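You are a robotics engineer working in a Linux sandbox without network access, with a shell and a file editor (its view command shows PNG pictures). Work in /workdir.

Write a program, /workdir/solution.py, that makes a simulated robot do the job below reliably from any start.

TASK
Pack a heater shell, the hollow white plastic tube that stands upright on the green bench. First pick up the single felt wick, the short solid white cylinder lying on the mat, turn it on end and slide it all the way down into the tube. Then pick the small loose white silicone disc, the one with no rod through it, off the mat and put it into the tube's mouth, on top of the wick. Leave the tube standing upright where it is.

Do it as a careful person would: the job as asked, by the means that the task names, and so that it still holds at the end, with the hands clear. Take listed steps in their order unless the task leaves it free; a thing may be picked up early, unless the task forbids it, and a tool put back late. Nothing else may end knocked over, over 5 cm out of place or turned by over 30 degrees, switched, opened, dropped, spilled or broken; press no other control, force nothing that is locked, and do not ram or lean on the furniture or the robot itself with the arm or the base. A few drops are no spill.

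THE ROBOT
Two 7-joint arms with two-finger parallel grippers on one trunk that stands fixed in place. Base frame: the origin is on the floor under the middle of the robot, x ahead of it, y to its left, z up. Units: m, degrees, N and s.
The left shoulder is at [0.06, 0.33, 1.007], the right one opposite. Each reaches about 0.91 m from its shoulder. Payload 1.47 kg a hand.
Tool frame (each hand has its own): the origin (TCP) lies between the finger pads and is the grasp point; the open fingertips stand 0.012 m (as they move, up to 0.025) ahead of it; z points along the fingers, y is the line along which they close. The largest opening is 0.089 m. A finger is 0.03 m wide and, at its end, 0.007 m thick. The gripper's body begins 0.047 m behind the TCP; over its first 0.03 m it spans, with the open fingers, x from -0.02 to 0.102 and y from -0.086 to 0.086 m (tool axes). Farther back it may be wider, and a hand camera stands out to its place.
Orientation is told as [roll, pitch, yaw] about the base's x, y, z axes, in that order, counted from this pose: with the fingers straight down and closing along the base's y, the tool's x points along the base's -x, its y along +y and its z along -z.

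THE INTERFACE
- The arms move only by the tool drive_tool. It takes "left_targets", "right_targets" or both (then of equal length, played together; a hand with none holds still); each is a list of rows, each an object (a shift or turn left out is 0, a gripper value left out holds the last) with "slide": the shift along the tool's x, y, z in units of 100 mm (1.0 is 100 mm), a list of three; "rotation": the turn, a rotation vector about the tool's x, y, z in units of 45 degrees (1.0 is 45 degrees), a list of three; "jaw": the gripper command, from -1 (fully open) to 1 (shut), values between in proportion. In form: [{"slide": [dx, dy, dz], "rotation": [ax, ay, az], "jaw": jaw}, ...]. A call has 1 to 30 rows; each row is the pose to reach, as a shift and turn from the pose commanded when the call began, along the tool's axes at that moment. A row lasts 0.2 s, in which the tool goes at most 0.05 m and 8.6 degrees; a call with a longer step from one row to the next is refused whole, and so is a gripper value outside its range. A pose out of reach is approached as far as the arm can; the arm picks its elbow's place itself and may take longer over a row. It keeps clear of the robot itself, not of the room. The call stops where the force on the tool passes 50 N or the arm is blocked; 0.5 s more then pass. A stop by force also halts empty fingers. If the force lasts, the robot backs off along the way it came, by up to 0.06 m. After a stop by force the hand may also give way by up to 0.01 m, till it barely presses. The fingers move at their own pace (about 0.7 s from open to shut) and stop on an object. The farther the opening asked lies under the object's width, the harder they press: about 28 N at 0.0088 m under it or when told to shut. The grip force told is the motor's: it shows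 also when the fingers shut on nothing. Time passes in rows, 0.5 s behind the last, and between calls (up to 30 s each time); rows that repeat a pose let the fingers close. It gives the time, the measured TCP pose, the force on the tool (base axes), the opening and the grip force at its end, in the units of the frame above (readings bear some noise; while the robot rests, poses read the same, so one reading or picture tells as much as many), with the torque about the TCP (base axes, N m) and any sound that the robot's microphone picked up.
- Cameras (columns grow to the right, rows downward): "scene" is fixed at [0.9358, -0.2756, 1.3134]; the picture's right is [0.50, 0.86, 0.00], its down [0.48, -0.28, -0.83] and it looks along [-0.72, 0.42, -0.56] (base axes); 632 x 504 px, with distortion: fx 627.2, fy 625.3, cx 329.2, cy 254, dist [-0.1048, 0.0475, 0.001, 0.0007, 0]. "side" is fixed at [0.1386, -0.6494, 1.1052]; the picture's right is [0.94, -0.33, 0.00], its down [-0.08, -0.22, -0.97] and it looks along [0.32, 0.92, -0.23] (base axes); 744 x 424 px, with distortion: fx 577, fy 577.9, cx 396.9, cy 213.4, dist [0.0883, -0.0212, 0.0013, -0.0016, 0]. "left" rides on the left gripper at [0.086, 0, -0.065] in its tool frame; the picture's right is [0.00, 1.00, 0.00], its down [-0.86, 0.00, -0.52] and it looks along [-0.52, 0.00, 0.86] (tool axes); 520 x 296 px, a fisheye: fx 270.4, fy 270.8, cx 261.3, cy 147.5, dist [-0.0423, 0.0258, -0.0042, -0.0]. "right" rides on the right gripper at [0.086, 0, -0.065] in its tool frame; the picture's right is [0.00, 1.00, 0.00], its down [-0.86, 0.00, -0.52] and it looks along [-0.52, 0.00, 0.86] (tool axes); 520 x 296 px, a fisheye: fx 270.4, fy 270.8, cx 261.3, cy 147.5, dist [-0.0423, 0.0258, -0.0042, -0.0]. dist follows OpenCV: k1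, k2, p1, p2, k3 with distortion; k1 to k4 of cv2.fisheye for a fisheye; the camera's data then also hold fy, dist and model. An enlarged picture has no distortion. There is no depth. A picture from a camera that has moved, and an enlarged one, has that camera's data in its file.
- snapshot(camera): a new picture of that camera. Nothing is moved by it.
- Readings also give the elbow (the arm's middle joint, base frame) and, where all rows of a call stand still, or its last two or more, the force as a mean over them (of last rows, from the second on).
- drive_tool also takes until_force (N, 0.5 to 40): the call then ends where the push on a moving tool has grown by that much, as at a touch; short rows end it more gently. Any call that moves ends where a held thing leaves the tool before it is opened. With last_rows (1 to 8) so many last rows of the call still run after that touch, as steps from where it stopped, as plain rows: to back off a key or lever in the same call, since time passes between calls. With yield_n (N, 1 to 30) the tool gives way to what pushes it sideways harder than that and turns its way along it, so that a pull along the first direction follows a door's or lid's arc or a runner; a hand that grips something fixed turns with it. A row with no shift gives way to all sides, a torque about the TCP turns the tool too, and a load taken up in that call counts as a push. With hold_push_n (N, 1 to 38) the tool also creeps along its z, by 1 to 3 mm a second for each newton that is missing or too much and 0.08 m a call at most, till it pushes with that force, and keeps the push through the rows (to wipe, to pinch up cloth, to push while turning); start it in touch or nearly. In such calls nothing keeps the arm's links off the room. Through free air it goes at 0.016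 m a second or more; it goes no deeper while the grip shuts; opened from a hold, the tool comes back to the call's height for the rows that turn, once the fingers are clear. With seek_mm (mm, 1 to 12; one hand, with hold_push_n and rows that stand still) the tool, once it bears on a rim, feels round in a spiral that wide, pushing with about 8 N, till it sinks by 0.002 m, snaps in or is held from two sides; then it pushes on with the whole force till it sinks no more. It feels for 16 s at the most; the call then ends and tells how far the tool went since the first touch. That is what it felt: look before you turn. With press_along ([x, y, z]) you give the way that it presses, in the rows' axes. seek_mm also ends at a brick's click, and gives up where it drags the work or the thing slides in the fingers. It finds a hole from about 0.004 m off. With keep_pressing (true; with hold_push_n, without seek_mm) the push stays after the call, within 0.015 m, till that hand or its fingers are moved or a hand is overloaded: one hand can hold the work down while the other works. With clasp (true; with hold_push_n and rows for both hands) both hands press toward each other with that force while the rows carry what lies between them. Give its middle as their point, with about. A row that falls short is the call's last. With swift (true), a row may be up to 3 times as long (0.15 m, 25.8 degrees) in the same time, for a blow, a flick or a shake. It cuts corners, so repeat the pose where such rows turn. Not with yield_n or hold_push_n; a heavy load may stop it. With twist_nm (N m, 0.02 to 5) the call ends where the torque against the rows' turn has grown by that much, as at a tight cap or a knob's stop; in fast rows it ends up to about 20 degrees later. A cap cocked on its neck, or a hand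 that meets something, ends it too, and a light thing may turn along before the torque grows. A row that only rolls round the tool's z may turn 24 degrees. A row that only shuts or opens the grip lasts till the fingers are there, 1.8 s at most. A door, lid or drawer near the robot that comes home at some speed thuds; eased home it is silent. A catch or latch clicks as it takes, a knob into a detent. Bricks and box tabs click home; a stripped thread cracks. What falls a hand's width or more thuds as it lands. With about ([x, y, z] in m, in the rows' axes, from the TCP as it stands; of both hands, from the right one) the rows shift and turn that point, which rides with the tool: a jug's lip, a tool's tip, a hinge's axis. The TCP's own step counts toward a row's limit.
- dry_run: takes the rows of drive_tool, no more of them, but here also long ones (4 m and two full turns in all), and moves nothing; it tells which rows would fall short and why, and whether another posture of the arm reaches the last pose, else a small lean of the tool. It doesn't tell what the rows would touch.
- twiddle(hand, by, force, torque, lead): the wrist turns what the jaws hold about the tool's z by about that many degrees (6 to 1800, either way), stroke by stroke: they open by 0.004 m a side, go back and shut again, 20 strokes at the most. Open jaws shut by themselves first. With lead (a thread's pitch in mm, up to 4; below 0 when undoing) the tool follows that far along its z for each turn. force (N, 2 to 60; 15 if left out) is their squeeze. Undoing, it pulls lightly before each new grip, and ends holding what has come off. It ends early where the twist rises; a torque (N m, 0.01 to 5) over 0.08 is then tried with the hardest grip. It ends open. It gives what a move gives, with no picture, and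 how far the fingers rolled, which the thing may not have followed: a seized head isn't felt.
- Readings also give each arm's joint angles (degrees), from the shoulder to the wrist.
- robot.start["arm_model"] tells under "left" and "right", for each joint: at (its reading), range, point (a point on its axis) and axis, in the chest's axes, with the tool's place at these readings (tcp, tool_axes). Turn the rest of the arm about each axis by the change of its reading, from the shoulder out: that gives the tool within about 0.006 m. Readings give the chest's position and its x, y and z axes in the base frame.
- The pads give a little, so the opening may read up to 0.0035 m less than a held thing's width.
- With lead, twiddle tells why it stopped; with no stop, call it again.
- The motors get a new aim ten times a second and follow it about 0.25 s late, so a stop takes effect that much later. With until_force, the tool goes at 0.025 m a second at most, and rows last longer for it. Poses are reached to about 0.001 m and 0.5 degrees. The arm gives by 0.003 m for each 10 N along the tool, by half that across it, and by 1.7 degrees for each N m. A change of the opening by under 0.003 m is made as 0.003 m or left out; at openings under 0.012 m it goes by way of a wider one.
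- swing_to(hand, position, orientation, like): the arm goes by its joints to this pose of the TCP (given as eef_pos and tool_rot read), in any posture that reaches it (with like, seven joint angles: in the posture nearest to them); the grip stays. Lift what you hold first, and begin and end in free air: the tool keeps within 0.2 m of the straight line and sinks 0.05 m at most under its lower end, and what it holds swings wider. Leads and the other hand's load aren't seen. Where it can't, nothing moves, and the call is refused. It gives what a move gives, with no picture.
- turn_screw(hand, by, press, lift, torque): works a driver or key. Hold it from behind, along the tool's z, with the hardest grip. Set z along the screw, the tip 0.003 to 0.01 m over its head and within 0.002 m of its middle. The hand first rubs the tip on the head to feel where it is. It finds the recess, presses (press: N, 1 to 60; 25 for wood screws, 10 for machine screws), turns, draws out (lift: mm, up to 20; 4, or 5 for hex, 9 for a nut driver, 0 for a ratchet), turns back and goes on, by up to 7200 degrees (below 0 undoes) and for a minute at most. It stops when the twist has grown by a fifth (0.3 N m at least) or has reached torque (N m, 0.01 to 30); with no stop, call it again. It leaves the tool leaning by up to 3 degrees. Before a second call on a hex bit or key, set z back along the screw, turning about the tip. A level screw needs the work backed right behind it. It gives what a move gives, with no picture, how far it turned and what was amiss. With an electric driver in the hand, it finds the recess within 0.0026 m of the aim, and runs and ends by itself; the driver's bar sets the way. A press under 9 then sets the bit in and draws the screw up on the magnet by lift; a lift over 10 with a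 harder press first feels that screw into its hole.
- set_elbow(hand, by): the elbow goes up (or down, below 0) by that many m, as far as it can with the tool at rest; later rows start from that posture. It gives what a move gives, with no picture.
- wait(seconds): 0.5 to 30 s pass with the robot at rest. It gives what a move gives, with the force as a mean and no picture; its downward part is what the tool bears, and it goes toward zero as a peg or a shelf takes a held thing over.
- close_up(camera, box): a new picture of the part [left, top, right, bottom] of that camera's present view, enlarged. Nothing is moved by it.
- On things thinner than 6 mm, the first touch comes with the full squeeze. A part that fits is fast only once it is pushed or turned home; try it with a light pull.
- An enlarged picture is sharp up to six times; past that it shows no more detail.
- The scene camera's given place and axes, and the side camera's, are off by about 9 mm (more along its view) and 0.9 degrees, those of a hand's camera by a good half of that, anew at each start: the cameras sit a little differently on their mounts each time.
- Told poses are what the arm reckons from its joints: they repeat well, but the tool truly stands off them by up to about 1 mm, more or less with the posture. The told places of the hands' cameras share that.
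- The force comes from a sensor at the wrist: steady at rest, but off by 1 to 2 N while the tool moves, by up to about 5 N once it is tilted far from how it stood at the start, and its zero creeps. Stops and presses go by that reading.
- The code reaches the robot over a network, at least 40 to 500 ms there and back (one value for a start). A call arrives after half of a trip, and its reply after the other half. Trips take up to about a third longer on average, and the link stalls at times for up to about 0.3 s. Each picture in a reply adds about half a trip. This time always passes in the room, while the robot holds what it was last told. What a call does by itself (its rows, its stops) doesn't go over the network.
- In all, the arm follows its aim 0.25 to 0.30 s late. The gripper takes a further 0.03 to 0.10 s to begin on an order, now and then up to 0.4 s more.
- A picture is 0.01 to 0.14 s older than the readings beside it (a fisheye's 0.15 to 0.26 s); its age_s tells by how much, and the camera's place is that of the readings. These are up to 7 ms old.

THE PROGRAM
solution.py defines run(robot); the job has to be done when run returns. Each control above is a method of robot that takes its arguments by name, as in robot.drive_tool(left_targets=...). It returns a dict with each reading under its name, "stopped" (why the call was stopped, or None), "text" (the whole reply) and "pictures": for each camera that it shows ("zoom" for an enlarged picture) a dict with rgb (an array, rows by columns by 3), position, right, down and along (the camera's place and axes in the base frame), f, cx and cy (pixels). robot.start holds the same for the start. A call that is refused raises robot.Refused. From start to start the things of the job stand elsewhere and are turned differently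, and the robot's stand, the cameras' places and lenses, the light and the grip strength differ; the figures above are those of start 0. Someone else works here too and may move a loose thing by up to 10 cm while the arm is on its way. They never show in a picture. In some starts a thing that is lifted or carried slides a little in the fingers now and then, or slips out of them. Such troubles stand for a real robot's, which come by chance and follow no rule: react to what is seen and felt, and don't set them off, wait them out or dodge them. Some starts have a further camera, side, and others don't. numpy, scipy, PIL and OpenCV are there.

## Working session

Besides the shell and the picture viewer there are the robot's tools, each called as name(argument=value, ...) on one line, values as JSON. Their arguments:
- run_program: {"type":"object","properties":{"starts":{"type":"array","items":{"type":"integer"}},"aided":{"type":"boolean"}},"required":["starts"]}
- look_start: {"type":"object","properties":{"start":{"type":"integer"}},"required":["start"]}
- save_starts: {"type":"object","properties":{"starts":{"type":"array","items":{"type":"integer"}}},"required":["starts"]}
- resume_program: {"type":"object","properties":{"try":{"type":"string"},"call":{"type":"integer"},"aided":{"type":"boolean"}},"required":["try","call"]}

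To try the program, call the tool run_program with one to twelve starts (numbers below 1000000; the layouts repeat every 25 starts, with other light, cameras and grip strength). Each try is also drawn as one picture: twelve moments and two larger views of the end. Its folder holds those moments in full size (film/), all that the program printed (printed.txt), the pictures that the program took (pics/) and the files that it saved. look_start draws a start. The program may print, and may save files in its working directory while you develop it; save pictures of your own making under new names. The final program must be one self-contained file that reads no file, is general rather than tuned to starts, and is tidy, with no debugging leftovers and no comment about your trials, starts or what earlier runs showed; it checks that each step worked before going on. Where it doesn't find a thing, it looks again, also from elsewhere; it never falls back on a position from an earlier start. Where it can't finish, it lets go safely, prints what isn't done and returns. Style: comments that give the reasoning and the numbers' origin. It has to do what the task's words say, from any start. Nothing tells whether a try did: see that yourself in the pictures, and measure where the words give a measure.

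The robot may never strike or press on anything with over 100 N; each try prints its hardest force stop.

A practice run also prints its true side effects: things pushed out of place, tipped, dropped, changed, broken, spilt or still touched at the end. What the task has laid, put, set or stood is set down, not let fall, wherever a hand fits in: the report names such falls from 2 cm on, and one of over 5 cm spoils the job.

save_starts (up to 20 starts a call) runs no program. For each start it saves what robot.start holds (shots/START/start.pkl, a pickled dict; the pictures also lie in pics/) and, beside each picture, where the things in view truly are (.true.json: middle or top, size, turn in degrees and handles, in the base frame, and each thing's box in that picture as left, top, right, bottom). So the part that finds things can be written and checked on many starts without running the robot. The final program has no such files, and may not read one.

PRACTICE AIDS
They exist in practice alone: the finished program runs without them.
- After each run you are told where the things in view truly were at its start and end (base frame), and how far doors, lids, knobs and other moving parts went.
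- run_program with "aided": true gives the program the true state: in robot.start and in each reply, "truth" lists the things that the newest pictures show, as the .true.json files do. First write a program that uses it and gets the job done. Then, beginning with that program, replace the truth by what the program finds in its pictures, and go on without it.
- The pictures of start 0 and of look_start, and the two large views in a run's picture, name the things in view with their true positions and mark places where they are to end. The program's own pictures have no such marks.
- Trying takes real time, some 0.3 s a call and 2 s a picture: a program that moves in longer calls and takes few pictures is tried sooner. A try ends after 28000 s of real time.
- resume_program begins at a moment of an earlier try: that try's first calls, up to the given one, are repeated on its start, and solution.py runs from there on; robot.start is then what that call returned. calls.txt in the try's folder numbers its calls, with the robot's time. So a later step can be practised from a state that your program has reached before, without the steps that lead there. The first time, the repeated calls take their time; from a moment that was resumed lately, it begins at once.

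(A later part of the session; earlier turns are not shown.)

View /tmp/v.png

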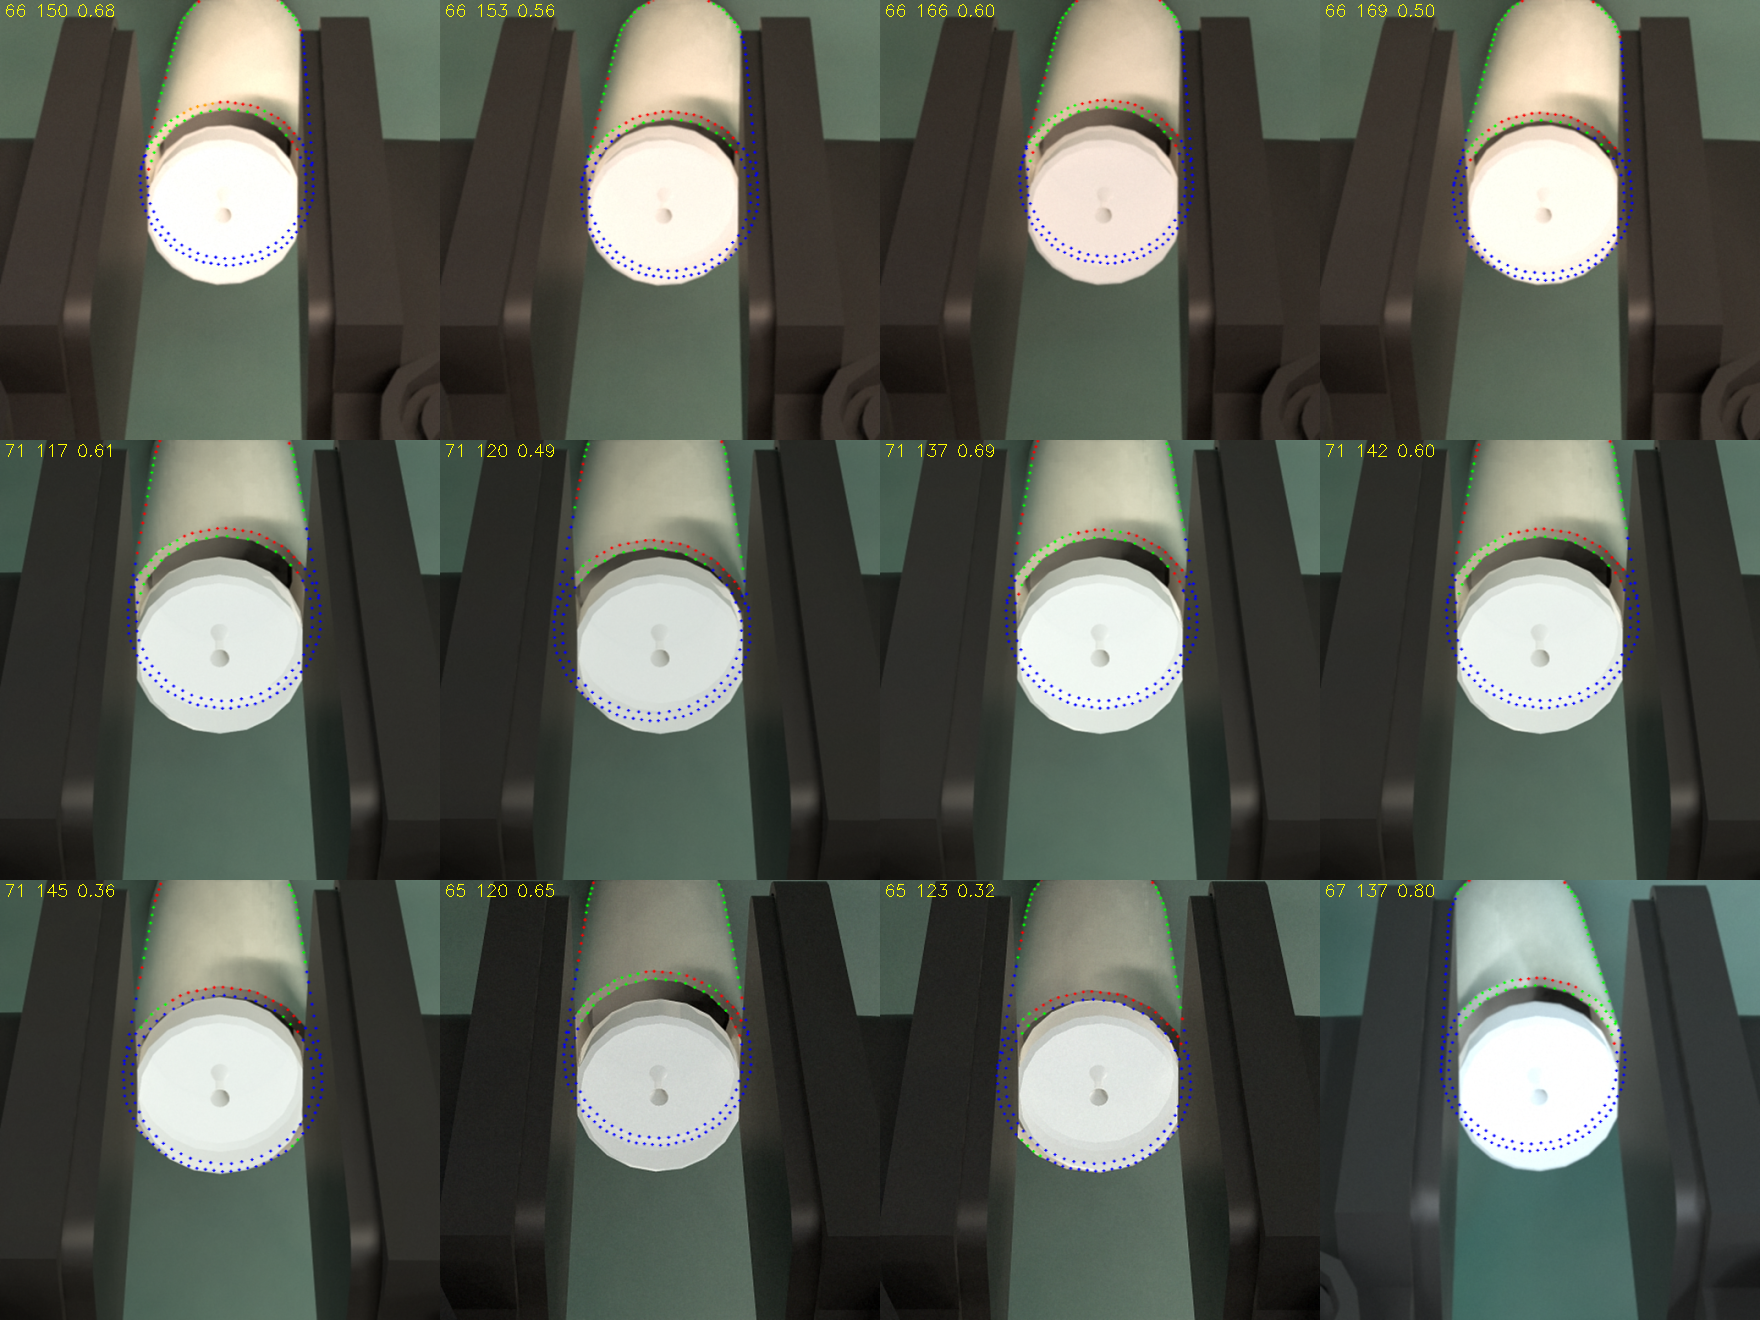

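```bash
cd /workdir; wc -l dev/p*.py; cat dev/p1_vision.py
```

```text
  355 dev/p1_vision.py
  198 dev/p2_hand.py
  425 dev/p3_job.py
   84 dev/p9_tape.py
   10 dev/pics.py
 1072 total
import cv2
import numpy as np
from scipy.ndimage import map_coordinates
from scipy.optimize import least_squares
from scipy.spatial.transform import Rotation

MM = 0.001
UP = np.array([0.0, 0.0, 1.0])
# The height of the bench, good enough for searching; before each grip the fingers feel for it.
BENCH = 0.75
# Blur and glare make a pale part look about this many pixels fatter on each side.
SWELL = 0.9


# ---------------------------------------------------------------- geometry

def unit(v):
    return v / np.linalg.norm(v, axis=-1, keepdims=True)


def turn(vector):
    return Rotation.from_rotvec(vector).as_matrix()


def turn_of(matrix):
    return Rotation.from_matrix(matrix).as_rotvec()


def heading(degrees):
    return np.array([np.cos(np.radians(degrees)), np.sin(np.radians(degrees)), 0.0])


def bearing(v):
    return np.degrees(np.arctan2(v[1], v[0]))


def wrap(degrees):
    return (degrees + 180.0) % 360.0 - 180.0


def angle_between(a, b):
    return np.degrees(np.arccos(np.clip(unit(a) @ unit(b), -1.0, 1.0)))


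def sides(polygon):
    return zip(polygon, np.roll(polygon, -1, 0))


class Pose:
    """A place p and axes R (as columns). a * b is b, given in a's frame, seen from outside."""

    def __init__(self, p, R=np.eye(3)):
        self.p, self.R = np.array(p, float), np.array(R, float)

    def __mul__(self, other):
        return Pose(self.at(other.p), self.R @ other.R)

    def at(self, local):
        return np.asarray(local) @ self.R.T + self.p

    def inverse(self):
        return Pose(-self.R.T @ self.p, self.R.T)

    def moved(self, shift=(0, 0, 0), rotation=(0, 0, 0)):
        return Pose(self.p + shift, turn(rotation) @ self.R)

    @property
    def axis(self):
        return self.R[:, 2]


def lying(place, degrees):
    """The pose of a cylinder on its side, its axis along that heading."""
    axis = heading(degrees)
    return Pose(place, np.c_[UP, np.cross(axis, UP), axis])


# ---------------------------------------------------------------- the parts

class Part:
    """A faceted round part about its z axis; rings are (radius, height) in mm."""

    def __init__(self, name, facets, rings, hole=0.0):
        self.name, self.facets, self.hole = name, facets, hole * MM
        a = np.arange(facets) * 2 * np.pi / facets
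        self.rings = np.array([np.c_[r * np.cos(a), r * np.sin(a), z + 0 * a] for r, z in rings]) * MM
        self.radius = max(r for r, _ in rings) * MM
        self.length = np.ptp([z for _, z in rings]) * MM
        self.corners = self.rings.reshape(-1, 3)

    def edges(self, view, pose):
        """The edges that show from this view, as rows of (start, end, sense, is_outline).

        Sense is +1 where the part's surface lies inside the edge and -1 round a hole."""
        hull = cv2.convexHull(view.project(pose.at(self.corners)).astype(np.float32), returnPoints=False)[:, 0]
        found = [(a, b, 1, True) for a, b in sides(self.corners[hull])]
        sight = unit(view.pose.p - pose.p) @ pose.R
        if self.hole and abs(sight[2]) > 0.35:
            # An end faces the camera: its pinhole shows, and its near edge against the part's side.
            pinhole = unit(self.rings[0][::2] * [1, 1, 0]) * self.hole + [0, 0, np.sign(sight[2]) * self.length / 2]
            found += [(a, b, -1, False) for a, b in sides(pinhole)]
            found += [(a, b, 1, False) for a, b in sides(self.rings[2 if sight[2] > 0 else 1]) if unit((a + b)[:2]) @ sight[:2] > 0.3]
        return found


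class Tube(Part):
    """Its origin is the middle of the mouth; both edges of the rim show from above."""

    def edges(self, view, pose):
        foot, outer, inner = self.rings
        found = [(a, b, 1, True) for a, b in sides(outer)] + [(a, b, -1, True) for a, b in sides(inner)]
        return found + [(a, b, 1, False) for a, b, _, _ in super().edges(view, pose) if min(a[2], b[2]) < 0]


# Sizes of the parts, measured in calibrated close-ups. Wick and disc have a 0.6 mm chamfer at both ends.
TUBE = Tube("tube", 18, [(10.24, -49.06), (10.41, 0.0), (9.54, 0.0)])
WICK = Part("wick", 20, [(7.96, -17.9), (8.51, -17.35), (8.51, 17.35), (7.96, 17.9)], hole=1.13)
DISC = Part("disc", 20, [(8.11, -2.68), (8.71, -2.03), (8.71, 2.03), (8.11, 2.68)], hole=1.05)
# Down in the tube the wick's chamfer lies in shadow, and only its flat end shows.
SUNK_WICK = Part("wick", 20, [(7.96, z) for z in (-17.9, -17.35, 17.35, 17.9)], hole=1.13)
# The tube's outline ends at its rounded foot, 0.9 mm over the bench.
TUBE.length = 50 * MM


# ---------------------------------------------------------------- seeing

class View:
    """A picture with the pose of its camera (axes: right, down, along)."""

    def __init__(self, picture, pose):
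        self.picture, self.pose = picture, pose
        self.rgb = np.asarray(picture["rgb"], np.float32)
        self.size = np.array(self.rgb.shape[1::-1])
        self.focal = np.array([picture["f"], picture.get("fy", picture["f"])])
        self.middle = np.array([picture["cx"], picture["cy"]])
        # What cannot show: these pixels, and all under this height.
        self.hidden, self.lowest = np.zeros(self.rgb.shape[:2], bool), -np.inf

    def project(self, points):
        q = (np.asarray(points) - self.pose.p) @ self.pose.R
        flat, depth, k = q[..., :2], q[..., 2:], self.picture.get("dist")
        if k is None:
            return flat / depth * self.focal + self.middle
        radius = np.linalg.norm(flat, axis=-1, keepdims=True) + 1e-12
        t = np.minimum(np.arctan2(radius, depth), 1.5)
        bent = t * (1 + k[0] * t ** 2 + k[1] * t ** 4 + k[2] * t ** 6 + k[3] * t ** 8)
        return flat / radius * bent * self.focal + self.middle

    def ray(self, pixel):
        """The line of sight through a pixel of an enlarged (undistorted) picture."""
        return unit(self.pose.R @ np.r_[(pixel - self.middle) / self.focal, 1.0])

    def inside(self, pixels, margin=0):
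        return np.all((pixels >= margin) & (pixels < self.size - 1 - margin), axis=-1)

    def shows(self, pixels):
        return ~self.hidden[tuple(np.clip(np.round(pixels).astype(int), 0, self.size - 1).T[::-1])]

    def hide(self, *bodies, outside=False):
        """Rules out what lies behind convex bodies, given by their corners; or all but what lies within them."""
        mask = np.zeros(self.hidden.shape, np.uint8)
        for corners in bodies:
            cv2.fillConvexPoly(mask, cv2.convexHull(np.round(self.project(corners)).astype(np.int32)), 1)
        self.hidden |= cv2.dilate(mask ^ outside, np.ones((9, 9), np.uint8)) > 0
        return self


class Marks:
    """Points along a part's edges, about every millimetre, with the edge's normal in the picture."""

    def __init__(self, view, part, pose):
        start, end, sense, main = (np.array(column) for column in zip(*part.edges(view, pose)))
        count = np.clip(np.round(np.linalg.norm(end - start, axis=1) / MM), 1, 16).astype(int)
        edge = np.repeat(np.arange(len(count)), count)
        share = np.concatenate([(np.arange(n) + 0.5) / n for n in count])
        local = start[edge] + (end - start)[edge] * share[:, None]
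        above = pose.at(local)[:, 2] > min(view.lowest, pose.p[2])
        self.local, edge = local[above], edge[above]
        self.main = main[edge]
        # The parts are mostly paler than what lies behind them, so an edge of the other sense counts less.
        # The tube's rim faces the light and is always paler; its two edges could else be taken for each other.
        self.contrary = np.where(self.main & (part is TUBE), 0.0, 0.4)
        self.pixels = view.project(pose.at(self.local))
        self.along = unit(view.project(pose.at(end)) - view.project(pose.at(start)))[edge]
        normal = self.along @ [[0, -1], [1, 0]]
        # Normals point away from the part's surface: judged against a point on the axis just behind the edge.
        hub = self.local * [0, 0, 1]
        away = self.pixels - view.project(pose.at(hub))
        self.normal = normal * (np.sign(np.sum(normal * away, axis=1)) * sense[edge])[:, None]


def search(view, part, guesses, reach, level=True):
    """Slides the edges of each guessed pose over the picture by up to reach (m); returns the best pose.

    With level, the part keeps its height, else its distance from the camera."""
    small = cv2.GaussianBlur(cv2.resize(view.rgb, None, fx=0.5, fy=0.5, interpolation=cv2.INTER_AREA), (0, 0), 0.9)
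    gy, gx = np.gradient(small, axis=(0, 1))
    across = [np.linalg.norm(gx * np.cos(a) + gy * np.sin(a), axis=2) for a in np.arange(12) * np.pi / 12]
    # An edge counts by how far it runs the right way; it is capped, so that faint edges count nearly like strong ones.
    rating = [(across[b] - 0.5 * across[b - 6]) / (across[b] + 0.5 * across[b - 6] + 8.0) for b in range(12)]
    distance = np.linalg.norm(guesses[0].p - view.pose.p)
    span = int(reach / distance * view.focal[0] / 2) + 1
    shown = ~view.hidden[::2, ::2][:small.shape[0], :small.shape[1]]
    rating = [np.pad(r * shown, 2 * span) for r in rating]
    best = (-np.inf,)
    for pose in guesses:
        marks = Marks(view, part, pose)
        bins = np.round(np.arctan2(marks.normal[:, 1], marks.normal[:, 0]) * 12 / np.pi).astype(int) % 12
        corners = np.round((marks.pixels - 0.5) / 2).astype(int) + span
        total = np.zeros((2 * span + 1, 2 * span + 1), np.float32)
        for (u, v), b in zip(corners, bins):
            patch = rating[b][max(v, 0):v + 2 * span + 1, max(u, 0):u + 2 * span + 1]
            if patch.shape == total.shape:
                total += patch
        v, u = np.unravel_index(total.argmax(), total.shape)
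        best = max(best, (total[v, u] / len(bins), pose, 2.0 * (np.array([u, v]) - span)), key=lambda b: b[0])
    _, pose, shift = best
    ray, offset = view.ray(view.project(pose.p) + shift), pose.p - view.pose.p
    return Pose(view.pose.p + ray * (offset[2] / ray[2] if level else np.linalg.norm(offset)), pose.R)


def nearest_edges(view, smooth, marks, reach):
    """For each mark: how far along its normal the picture's edge lies (px), that edge's contrast,
    and whether the picture is burnt out there, so that white on white cannot show."""
    steps = np.arange(-reach - 1.5, reach + 1.51, 0.5)
    spots = (marks.pixels[:, None, None] + marks.normal[:, None, None] * steps[:, None, None]
             + marks.along[:, None, None] * np.array([-2.0, 0.0, 2.0])[:, None])
    profile = np.stack([map_coordinates(smooth[..., c], [spots[..., 1], spots[..., 0]], order=1, mode="nearest").mean(2)
                        for c in range(3)], -1)
    burnt = profile[:, abs(steps) < 3.1].max(axis=2).min(axis=1) > 230
    drop = profile[:, :-4] - profile[:, 4:]
    # White differs from the green mat most in red, so red tells an edge's sense.
    contrast = np.linalg.norm(drop, axis=2) / np.sqrt(3) * np.where(drop[..., 0] > 0, 1.0, marks.contrary[:, None])
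    steps, left, mid, right = steps[3:-3], contrast[:, :-2], contrast[:, 1:-1], contrast[:, 2:]
    peaks = np.where((mid >= left) & (mid > right), mid, 0.0)
    k = np.argmax(np.sqrt(peaks) * np.exp(-0.5 * (steps / reach) ** 2), axis=1)
    left, mid, right, peak = (a[np.arange(len(k)), k] for a in (left, mid, right, peaks))
    offset = steps[k] + 0.25 * np.clip((left - right) / np.minimum(left - 2 * mid + right, -1e-6), -1, 1)
    return offset, peak * view.inside(marks.pixels, 3), burnt


def squashed(pose, way, share):
    """The pose with its part pressed to this share of its width along way."""
    return Pose(pose.p, (np.eye(3) + (share - 1) * np.outer(way, way)) @ pose.R)


class Fit:
    """A part's pose, fitted to the edges in an enlarged picture.

    What is known beforehand: the expected pose, the spread (m) of its place along the columns of frame,
    and that of its axis (degrees). pinch is (way, share) for a soft part that the jaws press flatter.
    support is the share of the main edges, hidden ones aside, that the picture bears out."""

    def __init__(self, view, part, start, expected=None, doubt=(5 * MM,) * 3, lean_doubt=5.0,
                 frame=np.eye(3), pinch=None):
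        self.view, self.part = view, part
        self.expected = expected or start
        self.way, self.share = pinch or (UP, 1.0)
        # Weights of what is known: place, axis, squash and swell.
        self.weights = 1 / np.r_[doubt, [np.radians(lean_doubt)] * 3, 0.05 if pinch else 1e-5, 0.2]
        self.frame = frame
        self.smooth = cv2.GaussianBlur(view.rgb, (0, 0), 0.7)
        rough = self.settle(start, self.share, (6, 4))
        # How the facets stand is unknown, so three turns within one facet are tried.
        tries = [self.settle(rough[1].moved(rotation=rough[1].axis * 2 * np.pi / part.facets * k / 3), rough[2], (3, 2.5, 2, 2))
                 for k in range(3)]
        _, self.pose, self.share, self.support, self.swell = max(tries, key=lambda t: t[0])

    def settle(self, pose, share, reaches):
        """Gauss-Newton with outliers played down, looking for edges ever nearer to the model's."""
        swell = SWELL
        for reach in reaches:
            marks = Marks(self.view, self.part, squashed(pose, self.way, share))
            offset, contrast, burnt = nearest_edges(self.view, self.smooth, marks, reach)
            seen = self.view.shows(marks.pixels)
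            weight = np.clip((contrast - 2.5) / 10, 0, 1) * seen * ~burnt
            target = marks.pixels + marks.normal * offset[:, None]

            def misfit(step):
                trial = pose.moved(step[:3], step[3:6])
                pixels = self.view.project(squashed(trial, self.way, share + step[6]).at(marks.local))
                known = np.r_[(trial.p - self.expected.p) @ self.frame, np.cross(self.expected.axis, trial.axis),
                              share + step[6] - self.share, swell + step[7] - SWELL]
                return np.r_[np.sum((pixels - target) * marks.normal, axis=1) + swell + step[7], known * self.weights]

            for _ in range(3):
                error = misfit(np.zeros(8))
                slope = np.array([misfit(step) - error for step in np.eye(8) * 1e-6]).T / 1e-6
                trust = np.r_[weight / 0.5 ** 2 / (1 + (error[:-8] / (0.25 * reach)) ** 2), np.ones(8)]
                damping = np.diag([0, 0, 0, 100, 100, 100, 0, 0])
                step = -np.linalg.solve(slope.T @ (slope * trust[:, None]) + damping, slope.T @ (trust * error))
                pose, share, swell = pose.moved(step[:3], step[3:6]), share + step[6], swell + step[7]
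        error, counted = misfit(np.zeros(8))[:-8], marks.main & seen
        support = np.sum((abs(error) < 0.9) & (contrast > 4) & counted & ~burnt) / max(np.sum(counted & ~burnt), 0.5 * counted.sum(), 1)
        return np.mean(weight * np.exp(-(error / 0.5) ** 2)), pose, share, support, swell


class Plan:
    """A wide picture laid flat on the bench, over all that the arms can reach."""

    CELL = 1.5 * MM
    CORNER = np.array([0.22, -0.5])
    SHAPE = (480, 668)

    def __init__(self, view):
        self.view = view
        pixels = view.project(self.place(np.stack(np.indices(self.SHAPE), -1))).astype(np.float32)
        rgb = cv2.GaussianBlur(cv2.remap(view.rgb, pixels[..., 0], pixels[..., 1], cv2.INTER_LINEAR), (0, 0), 1.0)
        red, green, blue = np.moveaxis(rgb, -1, 0)
        # Pale things stand out most in red; an opening wider than any of the parts gives their background.
        ground = cv2.morphologyEx(red, cv2.MORPH_OPEN, cv2.getStructuringElement(cv2.MORPH_ELLIPSE, (23, 23)))
        self.pale = (red - ground) * view.inside(pixels, 2)
        # The mat is green, but grey where it mirrors a lamp: so all counts that joins the green without an edge.
        steep = np.linalg.norm(np.gradient(rgb, axis=(0, 1)), axis=0).max(axis=2)
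        calm = (cv2.blur(steep, (3, 3)) < 2.0 + 0.02 * green) & (blue < 1.4 * green) & (red < 1.2 * green) & (green > 25)
        _, regions = cv2.connectedComponents(calm.astype(np.uint8), connectivity=4)
        greens = np.bincount(regions.ravel(), (green > 1.15 * red).ravel()) / np.bincount(regions.ravel())
        self.mat = calm & (greens[regions] > 0.4)

    @classmethod
    def cell(cls, points):
        cells = np.round((np.asarray(points)[..., :2] - cls.CORNER) / cls.CELL).astype(int)
        return tuple(np.moveaxis(np.clip(cells, 0, np.array(cls.SHAPE) - 1), -1, 0))

    @classmethod
    def place(cls, cells):
        xy = cells * cls.CELL + cls.CORNER
        return np.concatenate([xy, np.full(xy.shape[:-1] + (1,), BENCH)], -1)

    def blobs(self):
        """Pale patches on the mat: (place, width, length, contrast, how much of the surround is mat)."""
        peak = cv2.dilate(self.pale, np.ones((13, 13)))
        count, labels, stats, middles = cv2.connectedComponentsWithStats(((self.pale > 0.42 * peak) & (peak > 16)).astype(np.uint8))
        for k in range(1, count):
            left, top, width, height, area = stats[k]
            if not 30 <= area <= 1300:
                continue
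            window = np.s_[max(top - 14, 0):top + height + 14, max(left - 14, 0):left + width + 14]
            patch = labels[window] == k
            gap = cv2.distanceTransform((~patch).astype(np.uint8), cv2.DIST_L2, 3)
            surround = self.mat[window][(gap > 6) & (gap < 13)].mean()
            sides = np.sort(cv2.minAreaRect(np.argwhere(patch).astype(np.float32))[1]) + 1
            if surround > 0.3 and area > 0.45 * sides.prod():
                yield self.place(middles[k][::-1]), *(sides * self.CELL), self.pale[window][patch].max(), surround

    def candidates(self, height, length):
        """Where a pale thing of this height and length, about 19 mm wide, may be: (misfit, middle), the best first."""
        ranked = []
        for place, width, seen_length, contrast, surround in self.blobs():
            sight = place - self.view.pose.p
            # Seen at a slant, a thing's height is drawn out along the line of sight.
            wanted = length + height * np.linalg.norm(sight[:2]) / -sight[2] * (0.3 if length > height else 1.0)
            misfit = abs(np.log(width / (19 * MM))) + abs(np.log(seen_length / wanted)) + 0.5 * (1 - surround) + 30 / contrast
            ranked.append((misfit, place + sight * (height / 2) / sight[2]))
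        return sorted(ranked, key=lambda r: r[0])
```

```bash
cd /workdir; cat dev/p2_hand.py
```

```text
# ---------------------------------------------------------------- moving

FULL_OPENING = 0.0889
# The tool axes from which roll, pitch and yaw are counted.
TOOL_DOWN = np.diag([-1.0, 1.0, -1.0])
# At the openings used the fingertips stand 25 mm ahead of the TCP, and a finger is 30 mm wide.
TIP, HALF_FINGER = 25 * MM, 15 * MM
# Fingertips at this height pass over everything on the mat, the 50 mm tube included.
TRAVEL_HEIGHT = 0.10


class Trouble(Exception):
    """A step did not work. The job then looks at how things stand and tries again."""


def attitude(azimuth, lean):
    """Tool axes with the camera's side towards this heading; the fingers lean that way from straight down."""
    sin, cos = np.sin(np.radians(lean)), np.cos(np.radians(lean))
    x, z = heading(azimuth) * cos + UP * sin, heading(azimuth) * sin - UP * cos
    return np.c_[x, np.cross(z, x), z]


def placed(place, axes, local=(0, 0, TIP)):
    """The tool pose with these axes that brings a point of the tool to this place."""
    return Pose(place - axes @ local, axes)


def box(xs, ys, zs):
    return np.array([(x, y, z) for x in xs for y in ys for z in zs], float)


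class Hand:
    def __init__(self, robot, name):
        self.robot, self.name, self.readings = robot, name, robot.start
        self.side = 1 if name == "left" else -1
        self.shoulder = np.add(robot.start["chest position"], robot.start["arm_model"][name]["point"][0])
        self.lens = robot.start["pictures"][name]
        axes = Rotation.from_matrix(np.c_[self.lens["right"], self.lens["down"], self.lens["along"]]).as_matrix()
        # The camera's pose on the tool: as told at first, refined by calibration.
        self.mount = self.told_mount = self.tool.inverse() * Pose(self.lens["position"], axes)
        self.calibrated = False
        # Rows count from the commanded pose, which no reading tells, so it is kept track of here.
        self.aim = self.tool
        self.rested = True

    @property
    def tool(self):
        turned = Rotation.from_euler("xyz", self.readings[self.name + "_tool_rot"], degrees=True).as_matrix()
        return Pose(self.readings[self.name + "_eef_pos"], turned @ TOOL_DOWN)

    @property
    def width(self):
        return self.readings[self.name + "_width"]

    @property
    def squeeze(self):
        return self.readings[self.name + "_finger_force"]

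    def holds(self, part):
        """Empty fingers reach the opening asked and press with nothing."""
        return self.squeeze > 1.0 and self.width < 2 * part.radius + 1 * MM

    def outward(self, place):
        return bearing(place - self.shoulder)

    def angles(self, axes):
        """Azimuth and lean of these axes. The wrist cannot roll through the heading back to the shoulder."""
        ahead = -35.0 * self.side
        return np.array([ahead + wrap(bearing(axes[:, 1]) + 90 - ahead), np.degrees(np.arctan2(axes[2, 0], -axes[2, 2]))])

    def spare_reach(self, pose):
        """How much farther (m) the arm could reach than this pose; below zero it is out of reach.

        From the arm model: the wrist's bend lies 0.247 m behind the TCP and 0.076 m off the tool's axis,
        and at most 0.649 m from the shoulder. The wrist rolls 150 degrees either way without nearing its stop."""
        behind = pose.at([0, 0, -0.247]) - self.shoulder
        wrist = behind - 0.076 * unit(behind - pose.axis * (behind @ pose.axis))
        rolled = abs(self.angles(pose.R)[0] - self.outward(pose.p))
        return 0.649 - np.linalg.norm(wrist) if rolled < 150 else -1.0

    def within_reach(self, pose):
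        """The pose, drawn back towards the shoulder if the arm would be nearly stretched there."""
        return pose.moved(heading(self.outward(pose.p)) * 1.2 * np.clip(self.spare_reach(pose) - 15 * MM, -0.15, 0))

    def drive(self, poses, **options):
        """Plays tool poses as rows. Returns why the robot stopped early, or None."""
        self.rested = False
        # Twenty rows turn less than half a turn, so their rotation vectors do not flip.
        for first in range(0, len(poses), 20):
            steps = [self.aim.inverse() * pose for pose in poses[first:first + 20]]
            rows = [{"slide": (s.p / 0.1).tolist(), "rotation": (np.degrees(turn_of(s.R)) / 45).tolist()} for s in steps]
            self.readings = self.robot.drive_tool(**{self.name + "_targets": rows}, **options)
            aim, tool = self.aim * steps[-1], self.tool
            if self.readings["stopped"] or np.linalg.norm(tool.p - aim.p) > 4 * MM:
                self.aim = tool
                return self.readings["stopped"] or "the pose was not reached"
            # The tool lands some 0.35 mm about the commanded pose; a quarter of each miss corrects the bookkeeping.
            self.aim = aim.moved(0.25 * (tool.p - aim.p), 0.25 * turn_of(tool.R @ aim.R.T))
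        return None

    def line(self, start, end, step=0.04):
        """Poses from start to end, at most step and 8 degrees apart (a row allows 0.05 m and 8.6)."""
        a, b = self.angles(start.R), self.angles(end.R)
        roll_a, roll_b = turn_of(attitude(*a).T @ start.R), turn_of(attitude(*b).T @ end.R)
        turning = np.linalg.norm(b - a) + np.degrees(np.linalg.norm(roll_b - roll_a))
        count = int(max(np.linalg.norm(end.p - start.p) / step, turning / 8)) + 1
        return [Pose(start.p + (end.p - start.p) * s, attitude(*(a + (b - a) * s)) @ turn(roll_a + (roll_b - roll_a) * s))
                for s in np.arange(1, count + 1) / count]

    def follow(self, poses):
        stopped = self.drive(poses)
        if stopped:
            raise Trouble(f"the {self.name} arm stopped: {stopped}")

    def go(self, target, step=0.04):
        self.follow(self.line(self.aim, target, step))

    @staticmethod
    def raised(pose):
        return pose.moved(UP * max(BENCH + TRAVEL_HEIGHT - pose.at([0, 0, TIP])[2], 0))

    def travel(self, target):
        """Up, across and down again, so that nothing on the mat is brushed.

        Leaning far along the forearm's line stretches the wrist flat, where the arm may flip its posture;
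        so the tool swivels with little lean."""
        start, end = self.raised(self.aim), self.raised(target)
        stops = [self.aim, start, end, target]
        if abs(self.angles(start.R)[0] - self.angles(end.R)[0]) > 25:
            stops[2:2] = [self.within_reach(placed(pose.at([0, 0, TIP]), attitude(*np.minimum(self.angles(pose.R), [np.inf, 20]))))
                          for pose in (start, end)]
        self.follow([pose for a, b in zip(stops, stops[1:]) for pose in self.line(a, b)])

    def unwind(self):
        """The wrist may start rolled half a turn either way. Its last joint tells which way leads back."""
        roll = -self.side * np.radians(self.readings[self.name + "_joint angles"][6])
        self.follow([self.aim.moved(rotation=UP * roll * share) for share in np.linspace(0.04, 0.4, 10)])

    def straighten(self):
        """Takes up a plain posture, elbow on top and wrist untwisted, high over the near side of the bench."""
        outward = -25.0 * self.side
        home = Pose(self.shoulder + heading(outward) * 0.48, attitude(outward, 0))
        self.travel(home)
        angles = Rotation.from_matrix(home.R @ TOOL_DOWN).as_euler("xyz", degrees=True)
        self.readings = self.robot.swing_to(hand=self.name, position=home.p.tolist(), orientation=angles.tolist(),
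                                            like=[25, 5, 0, 110, 0, 70, 0])
        self.aim, self.rested = self.tool, False

    def park(self):
        self.travel(Pose([0.35, 0.40 * self.side, 1.10], attitude(-20 * self.side, 10)))

    def rest(self):
        """The joints creep for a moment after a move, and a picture is up to 0.26 s old."""
        if not self.rested:
            self.readings, self.rested = self.robot.wait(seconds=0.5), True

    def settle(self, target, tolerance, height_tolerance=np.inf):
        """Comes to within tolerance of the target. The joints stick and ignore steps under a millimetre,
        so after a miss the tool comes down on it anew, rocking in ever smaller swings, which frees them."""
        self.go(target, step=0.01)
        for k in range(6):
            self.rest()
            miss = self.tool.at([0, 0, TIP]) - target.at([0, 0, TIP])
            note("settle", miss * 1000)
            if k == 5 or (np.linalg.norm(miss[:2]) < tolerance and abs(miss[2]) < height_tolerance):
                break
            swing = 2.5 * MM * heading(bearing(-miss) + 40 * (k % 3 - 1))
            self.follow([target.moved(swing * (-0.7) ** n + UP * 3 * MM * 0.5 ** n) for n in range(8)] + [target])

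    def feel(self, target, step=1 * MM):
        """Goes towards the target in short rows. Returns whether it met something on the way.

        3 N is just over the force sensor's error while the tool moves."""
        return bool(self.drive(self.line(self.aim, target, step), until_force=3))

    def open(self, width):
        self.readings = self.robot.drive_tool(**{self.name + "_targets": [{"jaw": 1 - 2 * width / FULL_OPENING}]})

    def snapshot(self):
        self.rest()
        return View(self.robot.snapshot(camera=self.name)["pictures"][self.name], self.tool * self.mount)

    def close_up(self, place, span):
        """An enlarged picture of span (m) about a place; a sixth of the picture's width is as sharp as it gets."""
        self.rest()
        wide = View(self.lens, self.tool * self.mount)
        half = np.clip(0.5 * span * wide.focal[0] / np.linalg.norm(place - wide.pose.p), wide.size[0] / 12, wide.size[1] / 2 - 1)
        middle = np.clip(wide.project(place), half + 0.5, wide.size - half - 0.5)
        reply = self.robot.close_up(camera=self.name, box=np.r_[middle - half, middle + half].tolist())
        return View(reply["pictures"]["zoom"], wide.pose)

    def fingers(self):
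        """The corners of each finger's last 45 mm, where they stand now."""
        inner = self.width / 2
        return [self.tool.at(box((-HALF_FINGER, HALF_FINGER), (sign * inner, sign * (inner + 8 * MM)), (TIP, TIP - 45 * MM)))
                for sign in (1, -1)]
```

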